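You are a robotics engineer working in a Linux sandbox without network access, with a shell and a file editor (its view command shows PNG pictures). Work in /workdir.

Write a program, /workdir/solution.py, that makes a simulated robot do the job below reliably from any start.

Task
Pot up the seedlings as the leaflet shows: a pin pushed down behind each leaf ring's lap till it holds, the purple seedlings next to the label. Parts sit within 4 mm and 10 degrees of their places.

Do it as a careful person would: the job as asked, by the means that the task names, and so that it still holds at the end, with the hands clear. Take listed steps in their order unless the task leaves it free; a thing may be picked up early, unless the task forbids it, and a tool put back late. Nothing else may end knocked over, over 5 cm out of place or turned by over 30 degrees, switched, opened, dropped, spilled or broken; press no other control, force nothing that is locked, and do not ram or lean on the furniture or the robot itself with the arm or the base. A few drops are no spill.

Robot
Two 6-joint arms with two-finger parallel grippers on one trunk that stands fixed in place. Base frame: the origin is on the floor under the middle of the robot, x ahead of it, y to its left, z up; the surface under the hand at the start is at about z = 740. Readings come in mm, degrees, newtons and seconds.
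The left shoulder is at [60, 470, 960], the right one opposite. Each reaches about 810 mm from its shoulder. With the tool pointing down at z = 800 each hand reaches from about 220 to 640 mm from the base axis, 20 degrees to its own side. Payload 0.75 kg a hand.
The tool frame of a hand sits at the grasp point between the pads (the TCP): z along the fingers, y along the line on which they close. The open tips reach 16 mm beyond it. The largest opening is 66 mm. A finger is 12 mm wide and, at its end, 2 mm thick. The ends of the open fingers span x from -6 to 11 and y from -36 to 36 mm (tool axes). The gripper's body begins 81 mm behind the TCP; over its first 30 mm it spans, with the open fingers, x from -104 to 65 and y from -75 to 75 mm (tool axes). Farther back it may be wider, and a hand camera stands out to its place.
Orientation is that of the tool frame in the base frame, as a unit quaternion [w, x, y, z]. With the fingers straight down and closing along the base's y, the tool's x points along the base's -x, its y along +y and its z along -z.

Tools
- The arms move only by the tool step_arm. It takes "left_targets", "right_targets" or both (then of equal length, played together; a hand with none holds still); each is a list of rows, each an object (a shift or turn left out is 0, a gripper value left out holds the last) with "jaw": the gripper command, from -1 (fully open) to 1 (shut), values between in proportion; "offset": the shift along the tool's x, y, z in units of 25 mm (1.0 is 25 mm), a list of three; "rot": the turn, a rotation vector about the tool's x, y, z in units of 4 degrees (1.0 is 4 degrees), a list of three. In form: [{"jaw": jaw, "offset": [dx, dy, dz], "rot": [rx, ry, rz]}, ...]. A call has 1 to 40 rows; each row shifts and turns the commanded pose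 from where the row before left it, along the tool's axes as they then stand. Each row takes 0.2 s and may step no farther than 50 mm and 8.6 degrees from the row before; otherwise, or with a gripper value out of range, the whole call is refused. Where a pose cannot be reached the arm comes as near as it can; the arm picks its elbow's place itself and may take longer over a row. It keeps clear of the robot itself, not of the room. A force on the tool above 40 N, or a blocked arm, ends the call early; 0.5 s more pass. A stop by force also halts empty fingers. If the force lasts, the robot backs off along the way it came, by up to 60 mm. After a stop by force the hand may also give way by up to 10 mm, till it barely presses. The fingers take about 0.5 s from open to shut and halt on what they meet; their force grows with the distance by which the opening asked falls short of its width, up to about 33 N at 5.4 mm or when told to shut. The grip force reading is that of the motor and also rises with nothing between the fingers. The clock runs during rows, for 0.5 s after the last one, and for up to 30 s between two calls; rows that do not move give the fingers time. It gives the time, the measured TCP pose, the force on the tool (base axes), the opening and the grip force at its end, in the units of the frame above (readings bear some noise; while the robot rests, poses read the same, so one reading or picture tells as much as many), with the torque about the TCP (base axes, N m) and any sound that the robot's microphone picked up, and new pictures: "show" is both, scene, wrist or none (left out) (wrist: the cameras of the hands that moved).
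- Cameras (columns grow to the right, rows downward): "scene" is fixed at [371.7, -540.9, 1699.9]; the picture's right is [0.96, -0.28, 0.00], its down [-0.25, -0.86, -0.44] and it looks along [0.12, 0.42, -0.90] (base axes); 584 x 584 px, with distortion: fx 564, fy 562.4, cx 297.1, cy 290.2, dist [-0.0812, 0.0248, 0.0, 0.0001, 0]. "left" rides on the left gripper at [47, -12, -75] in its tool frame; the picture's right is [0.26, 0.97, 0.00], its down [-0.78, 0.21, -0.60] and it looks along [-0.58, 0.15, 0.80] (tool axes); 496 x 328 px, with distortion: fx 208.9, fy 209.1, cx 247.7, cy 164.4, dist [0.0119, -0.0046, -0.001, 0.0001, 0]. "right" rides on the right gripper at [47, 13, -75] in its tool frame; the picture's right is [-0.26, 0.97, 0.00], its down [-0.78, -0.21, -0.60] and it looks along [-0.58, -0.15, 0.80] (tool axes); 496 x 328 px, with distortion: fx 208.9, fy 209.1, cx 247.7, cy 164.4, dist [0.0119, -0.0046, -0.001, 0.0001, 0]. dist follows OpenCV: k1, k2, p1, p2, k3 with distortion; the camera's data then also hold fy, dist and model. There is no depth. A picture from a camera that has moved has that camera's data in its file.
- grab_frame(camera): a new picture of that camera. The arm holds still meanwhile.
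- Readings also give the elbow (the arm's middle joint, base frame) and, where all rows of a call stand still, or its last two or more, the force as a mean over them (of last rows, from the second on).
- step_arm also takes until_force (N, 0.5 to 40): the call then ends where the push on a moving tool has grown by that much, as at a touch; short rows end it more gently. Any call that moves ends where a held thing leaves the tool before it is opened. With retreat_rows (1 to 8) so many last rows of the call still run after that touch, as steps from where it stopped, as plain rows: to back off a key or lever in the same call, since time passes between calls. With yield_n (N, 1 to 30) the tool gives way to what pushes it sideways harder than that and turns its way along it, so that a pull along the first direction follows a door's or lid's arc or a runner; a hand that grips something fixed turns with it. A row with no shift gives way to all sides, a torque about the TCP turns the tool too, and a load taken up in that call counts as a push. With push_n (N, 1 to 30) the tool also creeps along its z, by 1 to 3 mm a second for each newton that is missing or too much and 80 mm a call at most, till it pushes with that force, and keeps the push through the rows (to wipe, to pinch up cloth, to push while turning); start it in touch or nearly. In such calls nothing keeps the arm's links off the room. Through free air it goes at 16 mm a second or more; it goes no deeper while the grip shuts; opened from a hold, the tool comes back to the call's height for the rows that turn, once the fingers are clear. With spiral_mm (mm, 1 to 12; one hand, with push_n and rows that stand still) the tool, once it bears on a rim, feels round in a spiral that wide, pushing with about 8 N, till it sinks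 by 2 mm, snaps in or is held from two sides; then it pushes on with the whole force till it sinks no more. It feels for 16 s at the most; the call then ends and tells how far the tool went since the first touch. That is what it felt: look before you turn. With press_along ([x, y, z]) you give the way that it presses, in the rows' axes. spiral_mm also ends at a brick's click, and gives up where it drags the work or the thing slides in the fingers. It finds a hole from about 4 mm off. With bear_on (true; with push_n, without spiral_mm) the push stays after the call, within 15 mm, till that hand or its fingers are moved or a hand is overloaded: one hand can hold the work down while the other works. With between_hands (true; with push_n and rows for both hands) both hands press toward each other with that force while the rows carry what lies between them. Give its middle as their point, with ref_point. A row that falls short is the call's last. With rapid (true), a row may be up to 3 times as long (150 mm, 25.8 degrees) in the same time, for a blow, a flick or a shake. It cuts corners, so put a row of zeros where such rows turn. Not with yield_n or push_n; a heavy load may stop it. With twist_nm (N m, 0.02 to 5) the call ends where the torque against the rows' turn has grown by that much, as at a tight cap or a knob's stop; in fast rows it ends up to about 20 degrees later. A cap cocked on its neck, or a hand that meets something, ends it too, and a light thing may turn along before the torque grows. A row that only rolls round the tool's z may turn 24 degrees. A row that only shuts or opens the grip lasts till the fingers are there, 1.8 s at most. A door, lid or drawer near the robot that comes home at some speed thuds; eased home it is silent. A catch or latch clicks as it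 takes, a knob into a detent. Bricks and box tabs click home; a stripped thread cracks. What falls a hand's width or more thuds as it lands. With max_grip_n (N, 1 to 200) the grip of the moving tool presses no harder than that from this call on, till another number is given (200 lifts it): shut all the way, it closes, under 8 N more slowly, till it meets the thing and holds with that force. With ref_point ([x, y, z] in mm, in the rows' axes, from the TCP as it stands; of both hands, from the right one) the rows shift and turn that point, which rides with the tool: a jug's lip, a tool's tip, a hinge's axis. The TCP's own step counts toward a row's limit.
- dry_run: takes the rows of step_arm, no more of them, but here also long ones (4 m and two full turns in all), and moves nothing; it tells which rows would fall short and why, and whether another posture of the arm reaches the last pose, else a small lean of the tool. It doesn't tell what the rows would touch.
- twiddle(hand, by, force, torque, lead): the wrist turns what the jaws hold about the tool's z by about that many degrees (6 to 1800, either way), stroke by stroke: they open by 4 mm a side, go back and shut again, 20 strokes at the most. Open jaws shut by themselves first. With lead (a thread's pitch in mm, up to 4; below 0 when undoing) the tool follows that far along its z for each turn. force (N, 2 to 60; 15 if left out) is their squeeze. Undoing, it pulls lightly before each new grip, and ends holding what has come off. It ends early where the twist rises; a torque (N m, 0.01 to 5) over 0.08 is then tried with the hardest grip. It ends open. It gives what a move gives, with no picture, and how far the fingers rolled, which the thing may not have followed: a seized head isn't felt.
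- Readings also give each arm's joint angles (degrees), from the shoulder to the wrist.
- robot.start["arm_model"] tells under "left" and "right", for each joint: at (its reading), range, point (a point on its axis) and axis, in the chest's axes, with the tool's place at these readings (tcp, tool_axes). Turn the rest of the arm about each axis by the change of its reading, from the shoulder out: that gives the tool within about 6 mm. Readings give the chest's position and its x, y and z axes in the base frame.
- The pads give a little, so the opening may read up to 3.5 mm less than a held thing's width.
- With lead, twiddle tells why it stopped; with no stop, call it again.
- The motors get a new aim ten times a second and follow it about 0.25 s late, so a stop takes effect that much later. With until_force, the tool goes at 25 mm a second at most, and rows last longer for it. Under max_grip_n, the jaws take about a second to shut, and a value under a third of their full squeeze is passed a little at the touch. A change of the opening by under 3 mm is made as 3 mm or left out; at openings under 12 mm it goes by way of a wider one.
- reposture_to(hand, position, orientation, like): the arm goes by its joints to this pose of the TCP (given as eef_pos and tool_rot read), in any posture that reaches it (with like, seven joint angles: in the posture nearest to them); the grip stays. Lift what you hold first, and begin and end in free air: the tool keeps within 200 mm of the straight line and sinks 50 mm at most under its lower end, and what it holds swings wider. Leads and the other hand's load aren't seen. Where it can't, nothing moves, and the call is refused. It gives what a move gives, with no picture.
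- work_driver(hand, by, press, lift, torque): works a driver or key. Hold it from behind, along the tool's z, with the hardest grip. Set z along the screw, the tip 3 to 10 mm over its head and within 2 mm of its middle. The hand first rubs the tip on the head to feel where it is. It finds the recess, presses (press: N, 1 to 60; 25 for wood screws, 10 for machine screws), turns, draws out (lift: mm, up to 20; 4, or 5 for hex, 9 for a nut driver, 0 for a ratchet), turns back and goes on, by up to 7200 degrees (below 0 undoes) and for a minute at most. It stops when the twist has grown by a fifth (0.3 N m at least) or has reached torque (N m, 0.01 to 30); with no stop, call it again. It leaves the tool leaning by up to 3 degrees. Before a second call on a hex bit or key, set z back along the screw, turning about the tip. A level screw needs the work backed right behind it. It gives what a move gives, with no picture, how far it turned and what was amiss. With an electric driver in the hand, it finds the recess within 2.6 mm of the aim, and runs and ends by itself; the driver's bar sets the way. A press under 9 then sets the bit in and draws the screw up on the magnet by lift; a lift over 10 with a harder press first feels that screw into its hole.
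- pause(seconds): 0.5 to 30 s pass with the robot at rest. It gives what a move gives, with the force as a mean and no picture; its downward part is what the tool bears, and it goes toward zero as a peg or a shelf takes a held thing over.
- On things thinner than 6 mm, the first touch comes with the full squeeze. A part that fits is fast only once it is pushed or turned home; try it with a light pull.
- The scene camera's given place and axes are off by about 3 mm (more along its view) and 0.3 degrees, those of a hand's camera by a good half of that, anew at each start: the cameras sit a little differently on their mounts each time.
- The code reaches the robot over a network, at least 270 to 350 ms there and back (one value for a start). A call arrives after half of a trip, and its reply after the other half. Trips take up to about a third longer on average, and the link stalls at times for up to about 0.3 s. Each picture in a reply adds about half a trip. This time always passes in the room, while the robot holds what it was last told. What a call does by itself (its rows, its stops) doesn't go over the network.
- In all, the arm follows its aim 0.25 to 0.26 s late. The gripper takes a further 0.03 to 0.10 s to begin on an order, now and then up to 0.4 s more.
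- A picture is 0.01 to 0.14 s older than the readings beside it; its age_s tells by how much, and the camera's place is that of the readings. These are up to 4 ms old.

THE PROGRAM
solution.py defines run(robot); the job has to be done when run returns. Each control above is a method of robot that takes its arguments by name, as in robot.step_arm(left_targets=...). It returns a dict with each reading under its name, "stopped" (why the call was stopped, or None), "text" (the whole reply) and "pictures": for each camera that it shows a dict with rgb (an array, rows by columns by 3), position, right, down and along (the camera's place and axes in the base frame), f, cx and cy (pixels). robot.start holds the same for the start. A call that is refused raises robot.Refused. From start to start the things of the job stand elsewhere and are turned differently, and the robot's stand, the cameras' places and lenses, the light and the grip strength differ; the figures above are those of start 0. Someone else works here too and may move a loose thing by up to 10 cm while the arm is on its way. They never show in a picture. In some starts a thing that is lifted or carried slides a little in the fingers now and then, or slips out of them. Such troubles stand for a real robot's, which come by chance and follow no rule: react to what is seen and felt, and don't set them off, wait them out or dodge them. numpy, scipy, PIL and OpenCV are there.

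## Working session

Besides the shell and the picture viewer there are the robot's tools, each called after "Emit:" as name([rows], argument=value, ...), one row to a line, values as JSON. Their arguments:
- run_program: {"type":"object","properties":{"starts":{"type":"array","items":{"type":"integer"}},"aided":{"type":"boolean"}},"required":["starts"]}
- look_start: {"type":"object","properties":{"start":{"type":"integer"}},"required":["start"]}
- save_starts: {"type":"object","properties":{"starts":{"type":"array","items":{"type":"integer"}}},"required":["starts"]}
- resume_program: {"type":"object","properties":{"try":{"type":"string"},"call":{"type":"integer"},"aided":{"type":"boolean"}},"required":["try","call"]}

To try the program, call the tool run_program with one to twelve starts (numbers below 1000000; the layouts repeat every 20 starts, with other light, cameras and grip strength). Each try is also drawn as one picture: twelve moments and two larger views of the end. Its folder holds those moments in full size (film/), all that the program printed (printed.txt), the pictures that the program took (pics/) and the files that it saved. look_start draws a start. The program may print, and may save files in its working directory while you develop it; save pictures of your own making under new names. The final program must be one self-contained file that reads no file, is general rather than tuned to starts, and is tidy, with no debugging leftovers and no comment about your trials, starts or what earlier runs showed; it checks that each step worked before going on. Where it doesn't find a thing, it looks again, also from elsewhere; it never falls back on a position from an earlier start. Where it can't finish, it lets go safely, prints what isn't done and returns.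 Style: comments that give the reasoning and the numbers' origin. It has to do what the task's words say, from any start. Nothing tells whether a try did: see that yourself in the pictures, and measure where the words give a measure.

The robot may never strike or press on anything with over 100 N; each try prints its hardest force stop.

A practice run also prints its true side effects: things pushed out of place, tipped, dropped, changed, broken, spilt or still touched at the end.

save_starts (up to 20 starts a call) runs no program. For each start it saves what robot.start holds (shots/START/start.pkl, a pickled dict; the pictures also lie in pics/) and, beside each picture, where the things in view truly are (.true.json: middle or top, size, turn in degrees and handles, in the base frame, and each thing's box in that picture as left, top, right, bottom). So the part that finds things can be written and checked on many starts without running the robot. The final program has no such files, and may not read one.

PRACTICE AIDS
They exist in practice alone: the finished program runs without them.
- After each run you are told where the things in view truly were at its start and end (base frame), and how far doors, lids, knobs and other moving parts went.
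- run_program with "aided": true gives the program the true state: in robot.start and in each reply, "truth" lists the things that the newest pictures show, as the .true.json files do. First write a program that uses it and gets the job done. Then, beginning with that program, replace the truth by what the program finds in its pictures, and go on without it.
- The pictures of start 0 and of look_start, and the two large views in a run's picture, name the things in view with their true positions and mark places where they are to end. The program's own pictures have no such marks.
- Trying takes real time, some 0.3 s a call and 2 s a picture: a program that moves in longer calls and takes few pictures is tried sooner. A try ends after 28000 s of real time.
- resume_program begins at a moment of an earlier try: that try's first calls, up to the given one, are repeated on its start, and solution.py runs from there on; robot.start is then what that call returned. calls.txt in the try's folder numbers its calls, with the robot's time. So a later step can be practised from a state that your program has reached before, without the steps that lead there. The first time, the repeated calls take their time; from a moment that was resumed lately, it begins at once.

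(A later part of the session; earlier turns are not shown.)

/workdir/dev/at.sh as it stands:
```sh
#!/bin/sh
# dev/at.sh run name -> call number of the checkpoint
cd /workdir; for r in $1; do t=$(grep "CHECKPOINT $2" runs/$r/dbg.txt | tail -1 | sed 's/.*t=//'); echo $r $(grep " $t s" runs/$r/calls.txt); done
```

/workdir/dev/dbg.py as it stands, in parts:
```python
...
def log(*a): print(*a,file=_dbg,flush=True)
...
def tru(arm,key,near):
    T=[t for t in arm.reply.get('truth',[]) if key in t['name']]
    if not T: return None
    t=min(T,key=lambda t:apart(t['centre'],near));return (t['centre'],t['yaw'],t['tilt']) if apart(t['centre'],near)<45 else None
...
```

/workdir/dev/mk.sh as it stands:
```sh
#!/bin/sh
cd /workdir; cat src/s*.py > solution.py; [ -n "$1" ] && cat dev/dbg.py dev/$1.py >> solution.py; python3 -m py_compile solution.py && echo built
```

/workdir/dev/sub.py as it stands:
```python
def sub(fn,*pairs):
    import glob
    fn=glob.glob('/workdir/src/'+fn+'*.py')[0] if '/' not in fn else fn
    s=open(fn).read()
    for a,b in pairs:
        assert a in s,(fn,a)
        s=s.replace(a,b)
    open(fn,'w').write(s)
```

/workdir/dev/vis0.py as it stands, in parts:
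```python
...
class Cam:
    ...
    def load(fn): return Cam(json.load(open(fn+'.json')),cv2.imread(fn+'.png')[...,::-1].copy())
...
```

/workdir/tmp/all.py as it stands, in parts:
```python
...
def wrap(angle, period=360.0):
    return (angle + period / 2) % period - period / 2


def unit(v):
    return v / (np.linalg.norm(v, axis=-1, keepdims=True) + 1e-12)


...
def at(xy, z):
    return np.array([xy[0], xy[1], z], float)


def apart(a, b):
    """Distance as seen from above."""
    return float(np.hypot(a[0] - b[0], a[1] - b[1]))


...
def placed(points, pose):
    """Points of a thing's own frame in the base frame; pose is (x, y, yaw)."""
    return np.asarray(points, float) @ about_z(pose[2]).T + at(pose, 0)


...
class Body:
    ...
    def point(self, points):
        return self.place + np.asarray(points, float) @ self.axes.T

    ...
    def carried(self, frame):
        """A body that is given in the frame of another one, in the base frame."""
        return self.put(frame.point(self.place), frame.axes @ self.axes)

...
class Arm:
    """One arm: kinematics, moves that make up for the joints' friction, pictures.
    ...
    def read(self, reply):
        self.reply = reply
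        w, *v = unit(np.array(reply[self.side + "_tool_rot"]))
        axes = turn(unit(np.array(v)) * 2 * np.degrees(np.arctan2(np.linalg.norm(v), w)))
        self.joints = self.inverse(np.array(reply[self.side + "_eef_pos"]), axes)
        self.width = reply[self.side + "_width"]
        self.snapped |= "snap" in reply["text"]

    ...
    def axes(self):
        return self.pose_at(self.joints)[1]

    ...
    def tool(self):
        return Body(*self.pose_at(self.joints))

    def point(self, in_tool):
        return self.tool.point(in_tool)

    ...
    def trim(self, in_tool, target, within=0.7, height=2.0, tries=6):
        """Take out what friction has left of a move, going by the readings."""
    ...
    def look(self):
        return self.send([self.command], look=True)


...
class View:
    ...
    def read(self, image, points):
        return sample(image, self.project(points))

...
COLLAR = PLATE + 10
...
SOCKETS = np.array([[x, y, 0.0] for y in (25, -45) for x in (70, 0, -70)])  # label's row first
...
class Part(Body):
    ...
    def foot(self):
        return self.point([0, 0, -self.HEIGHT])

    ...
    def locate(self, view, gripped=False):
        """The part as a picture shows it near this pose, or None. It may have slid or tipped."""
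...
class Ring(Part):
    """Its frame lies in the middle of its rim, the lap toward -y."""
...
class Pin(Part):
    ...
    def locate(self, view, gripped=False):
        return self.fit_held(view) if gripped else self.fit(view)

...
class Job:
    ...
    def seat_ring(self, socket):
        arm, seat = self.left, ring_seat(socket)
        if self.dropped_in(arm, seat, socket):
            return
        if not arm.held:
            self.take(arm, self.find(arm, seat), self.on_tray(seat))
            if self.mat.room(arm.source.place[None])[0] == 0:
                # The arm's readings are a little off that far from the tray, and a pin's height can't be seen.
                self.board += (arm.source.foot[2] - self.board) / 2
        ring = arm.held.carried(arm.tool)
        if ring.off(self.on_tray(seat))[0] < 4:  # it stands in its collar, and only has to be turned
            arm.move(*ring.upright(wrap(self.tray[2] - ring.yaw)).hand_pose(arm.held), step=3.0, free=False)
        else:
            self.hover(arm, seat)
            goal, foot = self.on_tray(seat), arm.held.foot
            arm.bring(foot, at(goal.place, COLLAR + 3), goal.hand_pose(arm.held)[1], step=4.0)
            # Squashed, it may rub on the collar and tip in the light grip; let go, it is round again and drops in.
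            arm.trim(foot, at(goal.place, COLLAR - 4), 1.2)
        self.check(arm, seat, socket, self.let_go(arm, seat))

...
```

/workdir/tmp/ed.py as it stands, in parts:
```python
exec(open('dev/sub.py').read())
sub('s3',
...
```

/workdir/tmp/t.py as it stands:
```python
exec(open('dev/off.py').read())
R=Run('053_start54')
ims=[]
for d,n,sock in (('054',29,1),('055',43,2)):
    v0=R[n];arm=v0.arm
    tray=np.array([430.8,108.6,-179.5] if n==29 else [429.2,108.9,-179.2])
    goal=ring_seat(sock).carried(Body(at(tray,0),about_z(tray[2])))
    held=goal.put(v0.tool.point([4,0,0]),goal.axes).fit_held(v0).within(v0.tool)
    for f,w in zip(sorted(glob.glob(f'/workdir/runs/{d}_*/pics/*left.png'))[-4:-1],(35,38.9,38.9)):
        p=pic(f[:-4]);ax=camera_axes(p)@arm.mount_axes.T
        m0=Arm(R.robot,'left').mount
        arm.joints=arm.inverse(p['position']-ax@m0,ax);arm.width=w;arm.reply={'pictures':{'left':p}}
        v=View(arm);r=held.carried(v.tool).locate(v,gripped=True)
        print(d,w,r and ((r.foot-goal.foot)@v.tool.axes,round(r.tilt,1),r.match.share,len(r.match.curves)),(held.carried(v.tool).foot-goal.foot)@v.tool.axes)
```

```bash
cd /workdir && python3 - <<'E'
exec(open('dev/sub.py').read())
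sub('s9',('''            # Squashed, it may rub on the collar and tip in the light grip; let go, it is round again and drops in.
            arm.trim(foot, at(goal.place, COLLAR - 4), 1.2)
''','''            # Squashed, it is as long as the collar is wide; let go, it is round again and drops the rest.
            arm.trim(foot, at(goal.place, COLLAR - 4), 1.2)
            # Caught on the collar's edge, it tips in the light grip, and then leans the way it has to go.
            ring = arm.held.carried(arm.tool).locate(arm.look(), gripped=True)
            if ring and ring.tilt > 5:
                arm.trim(foot, arm.point(foot) + 2.5 * unit(at(ring.axes[:, 2], 0)))
'''))
E
cat dev/dbg.py | head -70
cp dev/e20.py dev/e24.py; sed -i "1s/.*/UNTIL='ring'/" dev/e24.py
cat >> dev/e24.py <<'E'
_tr=Arm.trim
def _trim(self,in_tool,target,*a,**k):
    if isinstance(self.held,Ring) and target[2] in (COLLAR+3,COLLAR-4):
        target=target-2.0*unit(at(self.axes[:,0],0))
    return _tr(self,in_tool,target,*a,**k)
Arm.trim=_trim
_lo=Ring.locate
def _loc(self,view,gripped=False):
    r=_lo(self,view,gripped)
    if gripped and self.foot[2]<COLLAR: log('INCOLLAR',r and (round(r.tilt,1),(view.tool.axes.T@r.axes[:,2]).round(2),(view.tool.axes.T@(r.foot-self.foot)).round(1)),tru(view.arm,'ring',self.place))
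    return r
Ring.locate=_loc
E
dev/mk.sh e24; dev/at.sh "053_start54 053_start44 053_start41 053_start42" tray
```

```text
np.set_printoptions(precision=2,suppress=True,linewidth=200)
_dbg=open('dbg.txt','w')
def log(*a): print(*a,file=_dbg,flush=True)
def things(r,key): return [t for t in r['truth'] if key in t['name']]
def say(a,tag=''):
    log(tag,'t=%.1f'%a.reply['time'],a.side[0],a.place,'F',a.force,'w',a.width,'g',a.reply[a.side+'_grip_force'],'cmd-q',a.command-a.joints,a.reply['stopped'])
import pickle
LOG=[]
_vi=View.__init__
def _view_init(self,arm):
    _vi(self,arm);self.n=len(LOG)
    import inspect
    tag='/'.join(f.function for f in inspect.stack()[2:8] if f.function not in('send','follow','travel','move','look','run','<listcomp>','<module>','wrapper'))
    LOG.append(dict(side=arm.side,tag=tag,reply=arm.reply,error=arm.error.copy(),mount=arm.mount.copy()));log('  view',self.n,tag,'t=%.0f'%arm.reply['time'])
View.__init__=_view_init
def trace(cls,name,show=lambda self,a,r:r):
    f=getattr(cls,name)
    def wrapper(self,*a,**k):
        try: r=f(self,*a,**k)
        except Trouble as e: log(name,'TROUBLE',e);raise
        log(name,show(self,a,r));return r
    setattr(cls,name,wrapper)
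_rd=Arm.read
def _read(self,reply):
    _rd(self,reply);self.force=np.array(reply[self.side+'_force'],float)
    if reply.get('stopped'): log(' STOP',self.side,reply['stopped'][:90],self.place,self.width,reply[self.side+'_grip_force'])
    for w in ('click','thud','crack','snap'):
        if w in reply.get('text',''):
            i=reply['text'].index(w);log(' SOUND',reply['text'][max(0,i-60):i+60].replace('\n',' '))
Arm.read=_read
def _pack(o):
    if isinstance(o,(Job,Arm,Mat,Body)): return ('OBJ',type(o).__name__,{k:_pack(v) for k,v in vars(o).items() if k not in('robot','match','reply','view')})
    if isinstance(o,dict): return {k:_pack(v) for k,v in o.items()}
    if isinstance(o,list): return [_pack(v) for v in o]
    return o
def _unpack(o):
    if isinstance(o,tuple) and len(o)==3 and isinstance(o[0],str) and o[0]=='OBJ':
        x=object.__new__(globals()[o[1]]);vars(x).update({k:_unpack(v) for k,v in o[2].items()});return x
    if isinstance(o,dict): return {k:_unpack(v) for k,v in o.items()}
    if isinstance(o,list): return [_unpack(v) for v in o]
    return o
def checkpoint(j,name,robot):
    t=max(j.left.reply['time'],j.right.reply['time'])
    pickle.dump((_pack(j),t,vars(robot).get('first',robot.start)),open(name+'.state','wb'));log('CHECKPOINT',name,'t=%.1f'%t)
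def restore(robot):
    import glob
    best=None
    for f in sorted(glob.glob('/workdir/runs/*/*.state')):
        s=pickle.load(open(f,'rb'))
        if np.abs(s[0][2]['left'][2]['joints']-Arm.__dict__['inverse'](_unpack(s[0][2]['left']),*_pose(robot.start,'left'))).max()<0.6 and abs(s[1]-robot.start['time'])<8 and (best is None or abs(s[1]-robot.start['time'])<=abs(best[1]-robot.start['time'])): best=s;log('state',f)
    j=_unpack(best[0]);robot.first=best[2]
    for k,v in vars(Job(type('R',(),{'start':best[2]}))).items(): vars(j).setdefault(k,v)
    for a in j.left,j.right:
        for k,v in vars(Arm(type('R',(),{'start':best[2]}),a.side)).items(): vars(a).setdefault(k,v)
        a.robot=robot;a.read(robot.start)
    return j
def _pose(reply,side):
    w,*v=unit(np.array(reply[side+'_tool_rot']));return np.array(reply[side+'_eef_pos']),turn(unit(np.array(v))*2*np.degrees(np.arctan2(np.linalg.norm(v),w)))
def dump(robot): pickle.dump(dict(start=vars(robot).get('first',robot.start),log=LOG),open('log.pkl','wb'))
def B(b): return None if b is None else (b.place.round(1),round(float(b.yaw),1),round(b.tilt,1))
def tru(arm,key,near):
    T=[t for t in arm.reply.get('truth',[]) if key in t['name']]
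    if not T: return None
    t=min(T,key=lambda t:apart(t['centre'],near));return (t['centre'],t['yaw'],t['tilt']) if apart(t['centre'],near)<45 else None
_fo=Arm.follow
_mv=open('moves.txt','w')
def _follow(self,path,*a,**k):
    q0=self.joints.copy();r=_fo(self,path,*a,**k)
    print('t=%.0f'%self.reply['time'],self.side[0],'want',path[-1]-q0,'short',path[-1]-self.joints,'mid',self.leads.mean(0),file=_mv,flush=True);return r
Arm.follow=_follow
built
053_start54 34 143.1 s step_arm
053_start44 33 144.2 s step_arm
053_start41 34 146.6 s step_arm
053_start42 33 141.9 s step_arm
```

Emit:
resume_program(try="053_start54", call=34, aided=true)

```text
start 54: the program ran to its end; ended at 442 s after 123 calls; force stops 0; side effects: none; picture: runs/057_start54/film.png
truly, at the start (base frame, mm): black potting tray middle [512.0, 27.0, 757.0], turned -100.0 degrees; rolled leaf ring middle [399.0, 456.0, 765.0], turned -88.0 degrees; green plug seedling middle [378.0, -175.0, 789.0], turned 160.0 degrees; rolled leaf ring middle [382.0, 382.0, 765.0], turned -143.0 degrees; green plug seedling middle [510.0, -245.0, 789.0], turned -90.0 degrees; rolled leaf ring middle [480.0, 435.0, 765.0], turned -43.0 degrees; green plug seedling middle [395.0, -325.0, 789.0], turned -90.0 degrees; rolled leaf ring middle [462.0, 362.0, 765.0], turned -98.0 degrees; purple plug seedling middle [510.0, -177.0, 789.0], turned -150.0 degrees; rolled leaf ring middle [561.0, 420.0, 765.0], turned -123.0 degrees; purple plug seedling middle [394.0, -263.0, 789.0], turned 152.0 degrees; rolled leaf ring middle [543.0, 342.0, 765.0], turned -68.0 degrees; purple plug seedling middle [510.0, -325.0, 789.0], turned -90.0 degrees; yellow row label middle [601.0, -225.0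, 789.0], turned -90.0 degrees; palm rib pin middle [367.0, 304.0, 768.0], turned 167.0 degrees; palm rib pin middle [410.0, 295.0, 768.0], turned 167.0 degrees
truly, at the end (base frame, mm): black potting tray middle [430.0, 110.0, 757.0], turned -179.0 degrees; rolled leaf ring middle [360.0, 156.0, 771.0], turned 175.0 degrees; green plug seedling middle [378.0, -175.0, 789.0], turned 160.0 degrees; rolled leaf ring middle [500.0, 158.0, 771.0], turned 179.0 degrees; green plug seedling middle [510.0, -245.0, 789.0], turned -90.0 degrees; rolled leaf ring middle [430.0, 87.0, 771.0], turned -180.0 degrees; green plug seedling middle [395.0, -325.0, 789.0], turned -90.0 degrees; rolled leaf ring middle [361.0, 86.0, 771.0], turned 176.0 degrees; purple plug seedling middle [510.0, -177.0, 789.0], turned -150.0 degrees; rolled leaf ring middle [430.0, 157.0, 771.0], turned 180.0 degrees; purple plug seedling middle [394.0, -263.0, 789.0], turned 152.0 degrees; rolled leaf ring middle [501.0, 88.0, 771.0], turned 180.0 degrees; purple plug seedling middle [510.0, -325.0, 789.0], turned -90.0 degrees; yellow row label middle [601.0, -225.0, 789.0], turned -90.0 degrees; palm rib pin middle [538.0, 265.0, 768.0], turned 167.0 degrees; palm rib pin middle [581.0, 255.0, 768.0], turned 167.0 degrees
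```

Emit:
resume_program(try="053_start41", call=34, aided=true)

```text
start 41: the program ran to its end; ended at 536 s after 160 calls; force stops 0; side effects: none; picture: runs/058_start41/film.png
truly, at the start (base frame, mm): black potting tray middle [475.0, 45.0, 757.0], turned -79.0 degrees; rolled leaf ring middle [313.0, 424.0, 765.0], turned -78.0 degrees; green plug seedling middle [352.0, -185.0, 789.0], turned -90.0 degrees; rolled leaf ring middle [309.0, 348.0, 765.0], turned -133.0 degrees; green plug seedling middle [468.0, -264.0, 789.0], turned -90.0 degrees; rolled leaf ring middle [397.0, 418.0, 765.0], turned -33.0 degrees; green plug seedling middle [354.0, -345.0, 789.0], turned -90.0 degrees; rolled leaf ring middle [392.0, 342.0, 765.0], turned -88.0 degrees; purple plug seedling middle [467.0, -184.0, 789.0], turned -90.0 degrees; rolled leaf ring middle [479.0, 417.0, 765.0], turned -113.0 degrees; purple plug seedling middle [353.0, -265.0, 789.0], turned -90.0 degrees; rolled leaf ring middle [475.0, 337.0, 765.0], turned -58.0 degrees; purple plug seedling middle [469.0, -344.0, 789.0], turned -90.0 degrees; yellow row label middle [559.0, -243.0, 789.0], turned -90.0 degrees; parts board middle [438.0, -264.0, 754.0], turned -90.0 degrees
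truly, at the end (base frame, mm): black potting tray middle [384.0, 70.0, 757.0], turned -178.0 degrees; rolled leaf ring middle [452.0, 119.0, 771.0], turned 180.0 degrees; green plug seedling middle [352.0, -185.0, 789.0], turned -90.0 degrees; rolled leaf ring middle [383.0, 117.0, 771.0], turned -179.0 degrees; rolled leaf ring middle [456.0, 49.0, 771.0], turned 180.0 degrees; green plug seedling middle [354.0, -345.0, 789.0], turned -90.0 degrees; rolled leaf ring middle [316.0, 44.0, 771.0], turned 177.0 degrees; purple plug seedling middle [467.0, -184.0, 789.0], turned -90.0 degrees; rolled leaf ring middle [313.0, 114.0, 771.0], turned 179.0 degrees; purple plug seedling middle [353.0, -265.0, 789.0], turned -90.0 degrees; rolled leaf ring middle [386.0, 47.0, 771.0], turned 180.0 degrees; yellow row label middle [559.0, -243.0, 789.0], turned -90.0 degrees; palm rib pin middle [527.0, 258.0, 768.0], turned 177.0 degrees; parts board middle [429.0, 348.0, 786.0], turned -93.0 degrees; leaflet middle [756.0, 50.0, 873.0], turned -80.0 degrees; parts board middle [438.0, -264.0, 754.0], turned -90.0 degrees
ring 2: the ring sits 6.6 mm and 13 degrees off
```

```bash
cd /workdir && for r in 057_start54 058_start41; do echo $r; grep -h "INCOLLAR\|^check\|^##\|FAILED" runs/$r/dbg.txt | cut -c1-170; done
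```

```text
057_start54
## ring 0 t=143
INCOLLAR (14.4, array([ 0.24,  0.01, -0.97]), array([-1.1,  0.1, -0.4])) ([360.0, 89.0, 775.0], -178.0, 15)
check ('ring', 0, (array([ 69.3,  25.4, 787.1]), -3.6, 0.8), 'true', ([361.0, 86.0, 771.0], 176.0, 0), 'tray', [([430.0, 110.0, 757.0], -179.0)])
## ring 1 t=197
INCOLLAR (8.0, array([ 0.12,  0.01, -0.99]), array([-0.3, -0.1, -1.6])) ([430.0, 87.0, 776.0], -179.0, 9)
check ('ring', 1, (array([  0.4,  24.4, 788.8]), -0.3, 0.7), 'true', ([430.0, 87.0, 771.0], -180.0, 0), 'tray', [([430.0, 110.0, 757.0], -179.0)])
## ring 2 t=243
INCOLLAR (9.8, array([ 0.05,  0.  , -1.  ]), array([-2.1,  0.1, -0.9])) ([500.0, 88.0, 775.0], -178.0, 10)
check ('ring', 2, (array([-70.6,  26. , 788.5]), -0.9, 0.3), 'true', ([501.0, 88.0, 771.0], 180.0, 0), 'tray', [([430.0, 110.0, 757.0], -179.0)])
## ring 3 t=292
INCOLLAR (9.2, array([ 0.15, -0.01, -0.99]), array([-0.4,  0.1, -2.1])) ([360.0, 157.0, 775.0], -179.0, 10)
check ('ring', 3, (array([ 69.2, -44.6, 788.5]), -4.9, 0.4), 'true', ([360.0, 156.0, 771.0], 175.0, 0), 'tray', [([430.0, 110.0, 757.0], -179.0)])
## ring 4 t=348
INCOLLAR (7.2, array([ 0.11,  0.  , -0.99]), array([-0.6,  0.1, -1.5])) ([430.0, 156.0, 777.0], -179.0, 8)
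check ('ring', 4, (array([ -0.5, -43.6, 788.5]), -0.9, 0.3), 'true', ([430.0, 157.0, 771.0], 180.0, 0), 'tray', [([430.0, 110.0, 757.0], -179.0)])
## ring 5 t=388
INCOLLAR (6.2, array([ 0.09, -0.  , -1.  ]), array([-0.3, -0.1, -1.4])) ([500.0, 157.0, 777.0], -178.0, 7)
check ('ring', 5, (array([-71.2, -44.6, 788.7]), -1.4, 0.8), 'true', ([500.0, 158.0, 771.0], 179.0, 0), 'tray', [([430.0, 110.0, 757.0], -179.0)])
058_start41
## ring 0 t=147
INCOLLAR (10.4, array([ 0.17,  0.01, -0.99]), array([0.9, 0. , 1.5])) ([314.0, 47.0, 774.0], -178.0, 11)
check ('ring', 0, (array([ 69.1,  26. , 787.8]), -3.6, 0.3), 'true', ([316.0, 44.0, 771.0], 177.0, 0), 'tray', [([384.0, 70.0, 757.0], -178.0)])
## ring 1 t=203
INCOLLAR (9.3, array([ 0.15,  0.01, -0.99]), array([-2.1,  0.4, -1.3])) ([386.0, 46.0, 777.0], -178.0, 10)
check TROUBLE the ring sits 6.6 mm and 13 degrees off
FAILED ring 1 the ring sits 6.6 mm and 13 degrees off
## ring 1 t=260
INCOLLAR (7.1, array([ 0.03,  0.01, -1.  ]), array([-1.1, -0.1, -1.6])) ([385.0, 47.0, 777.0], -180.0, 8)
check ('ring', 1, (array([ -1.6,  26.1, 786.2]), -0.7, 0.1), 'true', ([386.0, 47.0, 771.0], 180.0, 0), 'tray', [([384.0, 70.0, 757.0], -178.0)])
## ring 2 t=328
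INCOLLAR (1.7, array([-0.1 , -0.02, -0.99]), array([5.1, 0.3, 3.1])) ([454.0, 50.0, 771.0], 180.0, 0)
check ('ring', 2, (array([-71.2,  26.1, 786.8]), -1.1, 0.2), 'true', ([456.0, 49.0, 771.0], 180.0, 0), 'tray', [([384.0, 70.0, 757.0], -178.0)])
## ring 3 t=380
INCOLLAR (13.0, array([ 0.2 ,  0.  , -0.98]), array([-3.1,  0.1, -2.8])) ([313.0, 113.0, 776.0], -177.0, 14)
check ('ring', 3, (array([ 70. , -45.2, 789. ]), -2.2, 0.4), 'true', ([313.0, 114.0, 771.0], 179.0, 0), 'tray', [([384.0, 70.0, 757.0], -178.0)])
## ring 4 t=429
INCOLLAR (11.1, array([ 0.18,  0.  , -0.98]), array([-1.8,  0. , -1.6])) ([382.0, 117.0, 775.0], -178.0, 12)
check ('ring', 4, (array([ -1. , -44.3, 786.4]), 0.9, 0.3), 'true', ([383.0, 117.0, 771.0], -179.0, 0), 'tray', [([384.0, 70.0, 757.0], -178.0)])
## ring 5 t=490
INCOLLAR (10.3, array([ 0.15,  0.  , -0.99]), array([-2.1,  0.2, -1.4])) ([452.0, 119.0, 776.0], -179.0, 11)
check ('ring', 5, (array([-70.4, -44. , 788.9]), -1.8, 0.5), 'true', ([452.0, 119.0, 771.0], 180.0, 0), 'tray', [([384.0, 70.0, 757.0], -178.0)])
```

```bash
cd /workdir && cat >> dev/e20.py <<'E'
_lo=Ring.locate
def _loc(self,view,gripped=False):
    r=_lo(self,view,gripped)
    if gripped and self.foot[2]<COLLAR: log('INCOLLAR',r and (round(r.tilt,1),(view.tool.axes.T@r.axes[:,2]).round(2),(view.tool.axes.T@(r.foot-self.foot)).round(1)),tru(view.arm,'ring',self.place))
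    return r
Ring.locate=_loc
E
dev/mk.sh e20
```

```text
built
```

Emit:
run_program(starts=[44,48,50,54,59,60,61,62], aided=true)

```text
start 44: the program ran to its end; ended at 1527 s after 570 calls; force stops 0; side effects: none; picture: runs/059_start44/film.png
truly, at the start (base frame, mm): black potting tray middle [436.0, 53.0, 757.0], turned -99.0 degrees; rolled leaf ring middle [341.0, 435.0, 765.0], turned -81.0 degrees; green plug seedling middle [316.0, -167.0, 789.0], turned -86.0 degrees; rolled leaf ring middle [334.0, 360.0, 765.0], turned -136.0 degrees; green plug seedling middle [436.0, -239.0, 789.0], turned -86.0 degrees; rolled leaf ring middle [425.0, 426.0, 765.0], turned -36.0 degrees; green plug seedling middle [327.0, -326.0, 789.0], turned -86.0 degrees; rolled leaf ring middle [416.0, 350.0, 765.0], turned -91.0 degrees; purple plug seedling middle [431.0, -159.0, 789.0], turned -86.0 degrees; rolled leaf ring middle [507.0, 421.0, 765.0], turned -116.0 degrees; purple plug seedling middle [321.0, -247.0, 789.0], turned -86.0 degrees; rolled leaf ring middle [499.0, 341.0, 765.0], turned -61.0 degrees; purple plug seedling middle [441.0, -336.0, 789.0], turned 143.0 degrees; yellow row label middle [525.0, -213.0, 789.0], turned -86.0 degrees; palm rib pin middle [329.0, 281.0, 768.0], turned 175.0 degrees; palm rib pin middle [373.0, 277.0, 768.0], turned 175.0 degrees
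truly, at the end (base frame, mm): black potting tray middle [389.0, 69.0, 757.0], turned -179.0 degrees; rolled leaf ring middle [319.0, 114.0, 771.0], turned -179.0 degrees; green plug seedling middle [459.0, 115.0, 795.0], turned -177.0 degrees; rolled leaf ring middle [388.0, 116.0, 771.0], turned -177.0 degrees; green plug seedling middle [318.0, 111.0, 795.0], turned -178.0 degrees; rolled leaf ring middle [389.0, 47.0, 771.0], turned -180.0 degrees; green plug seedling middle [390.0, 113.0, 795.0], turned -178.0 degrees; rolled leaf ring middle [319.0, 44.0, 771.0], turned -178.0 degrees; purple plug seedling middle [390.0, 45.0, 795.0], turned -178.0 degrees; rolled leaf ring middle [458.0, 117.0, 771.0], turned 178.0 degrees; purple plug seedling middle [460.0, 44.0, 795.0], turned -179.0 degrees; rolled leaf ring middle [459.0, 47.0, 771.0], turned -177.0 degrees; purple plug seedling middle [320.0, 42.0, 795.0], turned -179.0 degrees; yellow row label middle [391.0, -6.0, 795.0], turned 1.0 degrees; palm rib pin middle [389.0, 65.0, 786.0], turned -143.0 degrees; palm rib pin middle [458.0, 135.0, 786.0], turned -157.0 degrees
ring 4: the ring is no longer in the hand
All six seedlings are potted up, and the label is in.

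start 48: the program ran to its end; ended at 1601 s after 610 calls; force stops 0; side effects: none; picture: runs/059_start48/film.png
truly, at the start (base frame, mm): black potting tray middle [530.0, -11.0, 757.0], turned -101.0 degrees; rolled leaf ring middle [361.0, 370.0, 765.0], turned -77.0 degrees; green plug seedling middle [399.0, -222.0, 789.0], turned -95.0 degrees; rolled leaf ring middle [359.0, 295.0, 765.0], turned -132.0 degrees; green plug seedling middle [506.0, -313.0, 789.0], turned -95.0 degrees; rolled leaf ring middle [445.0, 366.0, 765.0], turned -32.0 degrees; green plug seedling middle [384.0, -382.0, 789.0], turned -95.0 degrees; rolled leaf ring middle [442.0, 290.0, 765.0], turned -87.0 degrees; purple plug seedling middle [522.0, -254.0, 789.0], turned -95.0 degrees; rolled leaf ring middle [527.0, 367.0, 765.0], turned -112.0 degrees; purple plug seedling middle [392.0, -302.0, 789.0], turned -95.0 degrees; rolled leaf ring middle [525.0, 286.0, 765.0], turned -57.0 degrees; purple plug seedling middle [499.0, -392.0, 789.0], turned -95.0 degrees; yellow row label middle [599.0, -301.0, 789.0], turned -95.0 degrees; parts board middle [476.0, -310.0, 754.0], turned -95.0 degrees; seed cloth middle [677.0, -500.0, 764.0], its own corners [[578.0, -481.0, 754.0], [652.0, -509.0, 741.0], [769.0, -518.0, 741.0], [669.0, -460.0, 778.0]], 14% lying open
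truly, at the end (base frame, mm): black potting tray middle [432.0, 66.0, 757.0], turned -178.0 degrees; rolled leaf ring middle [499.0, 115.0, 771.0], turned -179.0 degrees; green plug seedling middle [499.0, 113.0, 795.0], turned -179.0 degrees; rolled leaf ring middle [430.0, 114.0, 771.0], turned -178.0 degrees; green plug seedling middle [361.0, 110.0, 795.0], turned -179.0 degrees; rolled leaf ring middle [503.0, 44.0, 771.0], turned -178.0 degrees; green plug seedling middle [430.0, 111.0, 795.0], turned -177.0 degrees; rolled leaf ring middle [432.0, 43.0, 771.0], turned -174.0 degrees; purple plug seedling middle [363.0, 40.0, 795.0], turned -178.0 degrees; rolled leaf ring middle [361.0, 112.0, 771.0], turned -169.0 degrees; purple plug seedling middle [503.0, 42.0, 795.0], turned -178.0 degrees; rolled leaf ring middle [362.0, 42.0, 771.0], turned -177.0 degrees; purple plug seedling middle [432.0, 41.0, 795.0], turned -179.0 degrees; yellow row label middle [434.0, -9.0, 795.0], turned 1.0 degrees; palm rib pin middle [430.0, 61.0, 787.0], turned -145.0 degrees; palm rib pin middle [502.0, 62.0, 786.0], turned -143.0 degrees
ring 4: the ring is no longer where it was
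All six seedlings are potted up, and the label is in.

start 50: the program ran to its end; ended at 1505 s after 562 calls; force stops 0; side effects: none; picture: runs/059_start50/film.png
truly, at the start (base frame, mm): black potting tray middle [408.0, 19.0, 757.0], turned -91.0 degrees; rolled leaf ring middle [282.0, 391.0, 765.0], turned -81.0 degrees; green plug seedling middle [281.0, -239.0, 789.0], turned -83.0 degrees; rolled leaf ring middle [274.0, 316.0, 765.0], turned -136.0 degrees; green plug seedling middle [405.0, -304.0, 789.0], turned -83.0 degrees; rolled leaf ring middle [365.0, 380.0, 765.0], turned -36.0 degrees; green plug seedling middle [287.0, -411.0, 789.0], turned -171.0 degrees; rolled leaf ring middle [356.0, 305.0, 765.0], turned -91.0 degrees; purple plug seedling middle [395.0, -225.0, 789.0], turned -83.0 degrees; rolled leaf ring middle [447.0, 374.0, 765.0], turned -116.0 degrees; purple plug seedling middle [291.0, -319.0, 789.0], turned -83.0 degrees; rolled leaf ring middle [438.0, 294.0, 765.0], turned -61.0 degrees; purple plug seedling middle [415.0, -384.0, 789.0], turned -83.0 degrees; yellow row label middle [493.0, -273.0, 789.0], turned -83.0 degrees; palm rib pin middle [268.0, 237.0, 768.0], turned 174.0 degrees; palm rib pin middle [311.0, 232.0, 768.0], turned 174.0 degrees
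truly, at the end (base frame, mm): black potting tray middle [343.0, 27.0, 757.0], turned -179.0 degrees; rolled leaf ring middle [412.0, 76.0, 771.0], turned -177.0 degrees; green plug seedling middle [412.0, 74.0, 795.0], turned -179.0 degrees; rolled leaf ring middle [341.0, 74.0, 771.0], turned -178.0 degrees; green plug seedling middle [272.0, 70.0, 795.0], turned -178.0 degrees; rolled leaf ring middle [414.0, 6.0, 771.0], turned -180.0 degrees; green plug seedling middle [341.0, 73.0, 795.0], turned -178.0 degrees; rolled leaf ring middle [274.0, 3.0, 771.0], turned -178.0 degrees; purple plug seedling middle [344.0, 2.0, 795.0], turned -178.0 degrees; rolled leaf ring middle [272.0, 73.0, 771.0], turned -178.0 degrees; purple plug seedling middle [414.0, 4.0, 795.0], turned -180.0 degrees; rolled leaf ring middle [344.0, 4.0, 771.0], turned -174.0 degrees; purple plug seedling middle [274.0, 1.0, 795.0], turned -177.0 degrees; yellow row label middle [345.0, -47.0, 795.0], turned 1.0 degrees; palm rib pin middle [342.0, 22.0, 786.0], turned -130.0 degrees; palm rib pin middle [414.0, 24.0, 786.0], turned -146.0 degrees
pin 4: the ring sits 1.2 mm and 8 degrees off
All six seedlings are potted up, and the label is in.

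start 54: the program ran to its end; ended at 1426 s after 547 calls; force stops 0; side effects: none; picture: runs/059_start54/film.png
truly, at the start (base frame, mm): black potting tray middle [512.0, 27.0, 757.0], turned -100.0 degrees; rolled leaf ring middle [399.0, 456.0, 765.0], turned -88.0 degrees; green plug seedling middle [378.0, -175.0, 789.0], turned 160.0 degrees; rolled leaf ring middle [382.0, 382.0, 765.0], turned -143.0 degrees; green plug seedling middle [510.0, -245.0, 789.0], turned -90.0 degrees; rolled leaf ring middle [480.0, 435.0, 765.0], turned -43.0 degrees; green plug seedling middle [395.0, -325.0, 789.0], turned -90.0 degrees; rolled leaf ring middle [462.0, 362.0, 765.0], turned -98.0 degrees; purple plug seedling middle [510.0, -177.0, 789.0], turned -150.0 degrees; rolled leaf ring middle [561.0, 420.0, 765.0], turned -123.0 degrees; purple plug seedling middle [394.0, -263.0, 789.0], turned 152.0 degrees; rolled leaf ring middle [543.0, 342.0, 765.0], turned -68.0 degrees; purple plug seedling middle [510.0, -325.0, 789.0], turned -90.0 degrees; yellow row label middle [601.0, -225.0, 789.0], turned -90.0 degrees; palm rib pin middle [367.0, 304.0, 768.0], turned 167.0 degrees; palm rib pin middle [410.0, 295.0, 768.0], turned 167.0 degrees
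truly, at the end (base frame, mm): black potting tray middle [431.0, 108.0, 757.0], turned -179.0 degrees; rolled leaf ring middle [362.0, 154.0, 771.0], turned 178.0 degrees; green plug seedling middle [431.0, 154.0, 795.0], turned -179.0 degrees; rolled leaf ring middle [501.0, 156.0, 771.0], turned -176.0 degrees; green plug seedling middle [362.0, 151.0, 795.0], turned -178.0 degrees; rolled leaf ring middle [431.0, 87.0, 771.0], turned -175.0 degrees; green plug seedling middle [503.0, 153.0, 795.0], turned -178.0 degrees; rolled leaf ring middle [361.0, 85.0, 771.0], turned -180.0 degrees; purple plug seedling middle [503.0, 84.0, 795.0], turned 180.0 degrees; rolled leaf ring middle [431.0, 156.0, 771.0], turned -177.0 degrees; purple plug seedling middle [361.0, 83.0, 795.0], turned -179.0 degrees; rolled leaf ring middle [502.0, 87.0, 771.0], turned 178.0 degrees; purple plug seedling middle [431.0, 85.0, 795.0], turned 180.0 degrees; yellow row label middle [432.0, 33.0, 795.0], turned 0.0 degrees; palm rib pin middle [429.0, 105.0, 786.0], turned -159.0 degrees; palm rib pin middle [500.0, 173.0, 786.0], turned -164.0 degrees
All six seedlings are potted up, and the label is in.

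start 59: the program ran to its end; ended at 1463 s after 545 calls; force stops 0; side effects: none; picture: runs/059_start59/film.png
truly, at the start (base frame, mm): black potting tray middle [455.0, 57.0, 757.0], turned -96.0 degrees; rolled leaf ring middle [310.0, 404.0, 765.0], turned -75.0 degrees; green plug seedling middle [332.0, -169.0, 789.0], turned 108.0 degrees; rolled leaf ring middle [307.0, 335.0, 765.0], turned 91.0 degrees; green plug seedling middle [459.0, -248.0, 789.0], turned -90.0 degrees; rolled leaf ring middle [394.0, 403.0, 765.0], turned -30.0 degrees; green plug seedling middle [345.0, -329.0, 789.0], turned -90.0 degrees; rolled leaf ring middle [393.0, 327.0, 765.0], turned -85.0 degrees; purple plug seedling middle [459.0, -168.0, 789.0], turned -90.0 degrees; rolled leaf ring middle [476.0, 406.0, 765.0], turned -110.0 degrees; purple plug seedling middle [344.0, -249.0, 789.0], turned -90.0 degrees; rolled leaf ring middle [476.0, 325.0, 765.0], turned -55.0 degrees; purple plug seedling middle [460.0, -328.0, 789.0], turned -90.0 degrees; yellow row label middle [550.0, -228.0, 789.0], turned -90.0 degrees; palm rib pin middle [313.0, 249.0, 768.0], turned -180.0 degrees; parts board middle [429.0, -249.0, 754.0], turned -90.0 degrees
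truly, at the end (base frame, mm): black potting tray middle [381.0, 66.0, 757.0], turned -179.0 degrees; rolled leaf ring middle [451.0, 115.0, 771.0], turned 178.0 degrees; green plug seedling middle [381.0, 112.0, 795.0], turned -178.0 degrees; rolled leaf ring middle [381.0, 114.0, 771.0], turned 180.0 degrees; green plug seedling middle [311.0, 111.0, 795.0], turned -179.0 degrees; rolled leaf ring middle [381.0, 45.0, 771.0], turned 178.0 degrees; green plug seedling middle [450.0, 112.0, 795.0], turned -180.0 degrees; rolled leaf ring middle [312.0, 44.0, 771.0], turned -180.0 degrees; purple plug seedling middle [451.0, 43.0, 795.0], turned -179.0 degrees; rolled leaf ring middle [311.0, 114.0, 771.0], turned 179.0 degrees; purple plug seedling middle [381.0, 42.0, 795.0], turned -180.0 degrees; rolled leaf ring middle [451.0, 45.0, 771.0], turned -179.0 degrees; purple plug seedling middle [313.0, 41.0, 795.0], turned -179.0 degrees; yellow row label middle [381.0, -8.0, 795.0], turned 2.0 degrees; palm rib pin middle [382.0, 63.0, 786.0], turned -138.0 degrees; palm rib pin middle [451.0, 63.0, 786.0], turned -142.0 degrees
All six seedlings are potted up, and the label is in.

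start 60: the program ran to its end; ended at 1467 s after 548 calls; force stops 0; side effects: none; picture: runs/059_start60/film.png
truly, at the start (base frame, mm): black potting tray middle [503.0, -23.0, 757.0], turned -97.0 degrees; rolled leaf ring middle [374.0, 390.0, 765.0], turned -78.0 degrees; green plug seedling middle [385.0, -238.0, 789.0], turned -86.0 degrees; rolled leaf ring middle [370.0, 314.0, 765.0], turned -133.0 degrees; green plug seedling middle [505.0, -309.0, 789.0], turned -86.0 degrees; rolled leaf ring middle [458.0, 384.0, 765.0], turned -33.0 degrees; green plug seedling middle [397.0, -397.0, 789.0], turned -86.0 degrees; rolled leaf ring middle [452.0, 308.0, 765.0], turned -88.0 degrees; purple plug seedling middle [499.0, -229.0, 789.0], turned -86.0 degrees; rolled leaf ring middle [539.0, 382.0, 765.0], turned -113.0 degrees; purple plug seedling middle [391.0, -318.0, 789.0], turned -86.0 degrees; rolled leaf ring middle [535.0, 302.0, 765.0], turned -58.0 degrees; purple plug seedling middle [516.0, -405.0, 789.0], turned 121.0 degrees; yellow row label middle [594.0, -282.0, 789.0], turned -86.0 degrees; parts board middle [475.0, -311.0, 754.0], turned -86.0 degrees; seed cloth middle [676.0, -501.0, 764.0], its own corners [[577.0, -481.0, 754.0], [651.0, -509.0, 741.0], [769.0, -518.0, 741.0], [669.0, -460.0, 778.0]], 14% lying open
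truly, at the end (base frame, mm): black potting tray middle [429.0, 82.0, 757.0], turned -179.0 degrees; rolled leaf ring middle [498.0, 130.0, 771.0], turned 176.0 degrees; green plug seedling middle [499.0, 129.0, 795.0], turned -178.0 degrees; rolled leaf ring middle [429.0, 129.0, 771.0], turned -178.0 degrees; green plug seedling middle [359.0, 126.0, 795.0], turned -178.0 degrees; rolled leaf ring middle [429.0, 59.0, 771.0], turned -178.0 degrees; green plug seedling middle [429.0, 127.0, 795.0], turned -179.0 degrees; rolled leaf ring middle [360.0, 59.0, 771.0], turned -180.0 degrees; purple plug seedling middle [430.0, 58.0, 795.0], turned -179.0 degrees; rolled leaf ring middle [358.0, 128.0, 771.0], turned 178.0 degrees; purple plug seedling middle [500.0, 58.0, 795.0], turned -179.0 degrees; rolled leaf ring middle [500.0, 60.0, 771.0], turned 179.0 degrees; purple plug seedling middle [360.0, 56.0, 795.0], turned -178.0 degrees; yellow row label middle [431.0, 7.0, 795.0], turned 1.0 degrees; palm rib pin middle [429.0, 77.0, 786.0], turned -142.0 degrees; palm rib pin middle [500.0, 78.0, 786.0], turned -149.0 degrees
All six seedlings are potted up, and the label is in.

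start 61: the program ran to its end; ended at 1461 s after 556 calls; force stops 0; side effects: none; picture: runs/059_start61/film.png
truly, at the start (base frame, mm): black potting tray middle [475.0, 45.0, 757.0], turned -79.0 degrees; rolled leaf ring middle [313.0, 424.0, 765.0], turned -78.0 degrees; green plug seedling middle [352.0, -185.0, 789.0], turned -90.0 degrees; rolled leaf ring middle [309.0, 348.0, 765.0], turned -133.0 degrees; green plug seedling middle [468.0, -264.0, 789.0], turned -90.0 degrees; rolled leaf ring middle [397.0, 418.0, 765.0], turned -33.0 degrees; green plug seedling middle [354.0, -345.0, 789.0], turned -90.0 degrees; rolled leaf ring middle [392.0, 342.0, 765.0], turned -88.0 degrees; purple plug seedling middle [467.0, -184.0, 789.0], turned -90.0 degrees; rolled leaf ring middle [479.0, 417.0, 765.0], turned -113.0 degrees; purple plug seedling middle [353.0, -265.0, 789.0], turned -90.0 degrees; rolled leaf ring middle [475.0, 337.0, 765.0], turned -58.0 degrees; purple plug seedling middle [469.0, -344.0, 789.0], turned -90.0 degrees; yellow row label middle [559.0, -243.0, 789.0], turned -90.0 degrees; parts board middle [438.0, -264.0, 754.0], turned -90.0 degrees; seed cloth middle [626.0, -451.0, 764.0], its own corners [[527.0, -431.0, 754.0], [601.0, -459.0, 741.0], [719.0, -468.0, 741.0], [619.0, -410.0, 778.0]], 14% lying open
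truly, at the end (base frame, mm): black potting tray middle [383.0, 72.0, 757.0], turned -179.0 degrees; rolled leaf ring middle [452.0, 121.0, 771.0], turned -176.0 degrees; green plug seedling middle [382.0, 116.0, 795.0], turned -179.0 degrees; rolled leaf ring middle [382.0, 119.0, 771.0], turned 180.0 degrees; green plug seedling middle [312.0, 115.0, 795.0], turned -178.0 degrees; rolled leaf ring middle [453.0, 51.0, 771.0], turned -178.0 degrees; green plug seedling middle [451.0, 118.0, 795.0], turned -179.0 degrees; rolled leaf ring middle [314.0, 48.0, 771.0], turned -179.0 degrees; purple plug seedling middle [383.0, 48.0, 795.0], turned -179.0 degrees; rolled leaf ring middle [312.0, 118.0, 771.0], turned -180.0 degrees; purple plug seedling middle [315.0, 46.0, 795.0], turned -179.0 degrees; rolled leaf ring middle [384.0, 50.0, 771.0], turned -179.0 degrees; purple plug seedling middle [453.0, 49.0, 795.0], turned 179.0 degrees; yellow row label middle [385.0, -3.0, 795.0], turned 1.0 degrees; palm rib pin middle [383.0, 67.0, 786.0], turned -136.0 degrees; palm rib pin middle [452.0, 69.0, 786.0], turned -142.0 degrees
All six seedlings are potted up, and the label is in.

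start 62: the program ran to its end; ended at 1440 s after 555 calls; force stops 0; side effects: none; picture: runs/059_start62/film.png
truly, at the start (base frame, mm): black potting tray middle [452.0, 42.0, 757.0], turned -115.0 degrees; rolled leaf ring middle [317.0, 441.0, 765.0], turned -75.0 degrees; green plug seedling middle [349.0, -185.0, 789.0], turned -88.0 degrees; rolled leaf ring middle [318.0, 366.0, 765.0], turned -130.0 degrees; green plug seedling middle [466.0, -261.0, 789.0], turned -88.0 degrees; rolled leaf ring middle [401.0, 440.0, 765.0], turned -30.0 degrees; green plug seedling middle [339.0, -335.0, 789.0], turned 109.0 degrees; rolled leaf ring middle [400.0, 364.0, 765.0], turned -85.0 degrees; purple plug seedling middle [464.0, -181.0, 789.0], turned -88.0 degrees; rolled leaf ring middle [483.0, 443.0, 765.0], turned -110.0 degrees; purple plug seedling middle [351.0, -265.0, 789.0], turned -88.0 degrees; rolled leaf ring middle [484.0, 362.0, 765.0], turned -55.0 degrees; purple plug seedling middle [469.0, -341.0, 789.0], turned -88.0 degrees; yellow row label middle [557.0, -239.0, 789.0], turned -88.0 degrees; palm rib pin middle [320.0, 287.0, 768.0], turned 180.0 degrees; palm rib pin middle [364.0, 287.0, 768.0], turned 180.0 degrees
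truly, at the end (base frame, mm): black potting tray middle [386.0, 68.0, 757.0], turned -179.0 degrees; rolled leaf ring middle [456.0, 116.0, 771.0], turned -179.0 degrees; green plug seedling middle [385.0, 114.0, 795.0], turned -179.0 degrees; rolled leaf ring middle [386.0, 116.0, 771.0], turned 178.0 degrees; green plug seedling middle [315.0, 113.0, 795.0], turned -179.0 degrees; rolled leaf ring middle [456.0, 48.0, 771.0], turned -179.0 degrees; green plug seedling middle [455.0, 115.0, 795.0], turned -179.0 degrees; rolled leaf ring middle [316.0, 46.0, 771.0], turned -179.0 degrees; purple plug seedling middle [386.0, 43.0, 795.0], turned -179.0 degrees; rolled leaf ring middle [315.0, 115.0, 771.0], turned -179.0 degrees; purple plug seedling middle [316.0, 44.0, 795.0], turned -178.0 degrees; rolled leaf ring middle [385.0, 45.0, 771.0], turned -179.0 degrees; purple plug seedling middle [455.0, 45.0, 795.0], turned -177.0 degrees; yellow row label middle [389.0, -7.0, 795.0], turned 1.0 degrees; palm rib pin middle [385.0, 63.0, 786.0], turned -143.0 degrees; palm rib pin middle [455.0, 66.0, 786.0], turned -140.0 degrees
label 1: the label sits 4.3 mm and 3 degrees off
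All six seedlings are potted up, and the label is in.
```

```bash
cd /workdir && grep -h "^check ('ring'\|^##\|FAILED" runs/059_start48/dbg.txt | cut -c1-150 | head -40; for r in runs/059_*; do grep -h INCOLLAR $r/dbg.txt | sed 's/INCOLLAR (\([0-9.]*\),.*, \([0-9]*\))$/\1\/\2/' | tr '\n' ' '; echo; done
```

```text
## tray 0 t=4
## ring 0 t=168
check ('ring', 0, (array([ 70.3,  26.5, 789.2]), -3.5, 0.5), 'true', ([362.0, 40.0, 771.0], 177.0, 0), 'tray', [([431.0, 66.0, 757.0], -178.0)])
## ring 1 t=230
check ('ring', 1, (array([ -0.3,  26. , 789.1]), -4.4, 0.5), 'true', ([433.0, 43.0, 771.0], 177.0, 0), 'tray', [([431.0, 66.0, 757.0], -178.0)])
## ring 2 t=295
check ('ring', 2, (array([-70. ,  25.9, 788.9]), -1.9, 0.4), 'true', ([503.0, 45.0, 771.0], 179.0, 0), 'tray', [([431.0, 66.0, 757.0], -178.0)])
## ring 3 t=358
FAILED ring 3 the ring is no longer where it was
## ring 3 t=364
check ('ring', 3, (array([ 69.5, -44.5, 789.1]), -2.6, 0.6), 'true', ([361.0, 111.0, 771.0], 179.0, 0), 'tray', [([432.0, 66.0, 757.0], -178.0)])
## ring 4 t=435
check ('ring', 4, (array([ -0.5, -45.8, 789.1]), -2.2, 0.6), 'true', ([431.0, 113.0, 771.0], 179.0, 0), 'tray', [([432.0, 66.0, 757.0], -178.0)])
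## ring 5 t=482
check ('ring', 5, (array([-70.9, -44.7, 789.4]), -0.5, 0.8), 'true', ([501.0, 115.0, 771.0], -179.0, 0), 'tray', [([432.0, 66.0, 757.0], -178.0)])
## pin 0 t=534
check ('ring', 0, (array([ 70.1,  27.2, 788.6]), 1.4, 0.4), 'true', ([362.0, 40.0, 771.0], -177.0, 0), 'tray', [([432.0, 66.0, 757.0], -178.0)])
## pin 1 t=591
check ('ring', 1, (array([  0.2,  26.4, 788.9]), 3.2, 0.7), 'true', ([432.0, 42.0, 771.0], -175.0, 0), 'tray', [([432.0, 66.0, 757.0], -178.0)])
## pin 2 t=638
check ('ring', 2, (array([-69.8,  25.6, 788.9]), 1.6, 0.4), 'true', ([502.0, 44.0, 771.0], -177.0, 0), 'tray', [([432.0, 66.0, 757.0], -178.0)])
## pin 3 t=694
check ('ring', 3, (array([ 71.1, -43.6, 788.6]), 4.1, 0.4), 'true', ([359.0, 111.0, 771.0], -174.0, 0), 'tray', [([432.0, 66.0, 757.0], -178.0)])
## pin 4 t=763
check ('ring', 4, (array([  0.8, -44.9, 788.6]), 1.8, 0.5), 'true', ([430.0, 113.0, 771.0], -177.0, 0), 'tray', [([432.0, 66.0, 757.0], -178.0)])
## pin 5 t=826
check ('ring', 5, (array([-69.5, -45.1, 788.5]), 0.5, 0.6), 'true', ([501.0, 115.0, 771.0], -178.0, 0), 'tray', [([432.0, 66.0, 757.0], -178.0)])
## seedling 0 t=892
## seedling 1 t=976
## seedling 2 t=1068
## seedling 3 t=1183
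## seedling 4 t=1299
## seedling 5 t=1394
## label 0 t=1486
6.7/8 1.8/2 0.4/1 0.5/1 0.8/0 3.7/5 
14.2/15 5.3/6 13.2/14 2.0/2 8.5/9 0.5/0 
2.4/2 2.1/1 5.5/6 0.5/0 0.4/1 7.3/8 
0.6/1 10.8/11 4.0/5 0.7/0 10.5/11 0.7/0 
1.7/1 6.2/7 4.5/5 1.4/1 1.4/2 0.5/1 
2.0/3 0.7/1 1.1/2 4.3/5 0.5/1 5.0/6 
0.1/1 3.1/4 10.6/11 2.2/2 0.3/1 1.6/2 
0.5/0 5.1/6 4.8/5 0.1/1 1.7/2 0.5/0 
```

```bash
cd /workdir && cat dev/t.sh; dev/t.sh 60 <<'E'
import pickle,glob
for d in sorted(glob.glob('runs/059_*')):
    L=pickle.load(open(d+'/log.pkl','rb'))['log']
    last={}
    for n,e in enumerate(L):
        T=e['reply'].get('truth',[])
        tr_=[t for t in T if 'tray' in t['name']]
        if not tr_: continue
        tray=np.r_[tr_[0]['centre'][:2],tr_[0]['yaw']]
        for t in T:
            if 'ring' in t['name'] and abs(t['centre'][2]-771)<1:
                ds=[apart(t['centre'],s) for s in placed(SOCKETS,tray)]
                k=int(np.argmin(ds))
                if ds[k]<8:
                    y=wrap(t['yaw']-tray[2])
                    if k in last and abs(y-last[k])>=3 and 'seat_pin' not in e['tag'] and 'seat_ring' not in e['tag']: print(d,n,e['tag'][:50],k,last[k],y)
                    last[k]=y
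    print(d,[int(last[k]) for k in range(6)])
E
```

```text
#!/bin/sh
cd /workdir; rm -f tmp/a.png; (echo "exec(open('dev/off.py').read())"; cat) > tmp/t.py; python3 tmp/t.py 2>&1 | tail -${1:-60}
runs/059_start44 [1, -1, 2, 0, 2, -3]
runs/059_start48 134 _follow/let_go/seat_seedling 3 4.0 9.0
runs/059_start48 [1, 4, 0, 9, 0, -1]
runs/059_start50 158 _follow/let_go/seat_seedling 5 -1.0 2.0
runs/059_start50 [1, 5, -1, 1, 1, 2]
runs/059_start54 121 _follow/let_go/seat_seedling 3 0.0 -3.0
runs/059_start54 [-1, 4, -3, -3, 2, 3]
runs/059_start59 [-1, -3, 0, -2, -1, -3]
runs/059_start60 [-1, 1, -2, -3, 1, -5]
runs/059_start61 104 _follow/let_go/seat_seedling 1 -5.0 0.0
runs/059_start61 139 _follow/let_go/seat_seedling 5 -8.0 3.0
runs/059_start61 [0, 0, 1, -1, -1, 3]
runs/059_start62 [0, 0, 0, 0, -3, 0]
```

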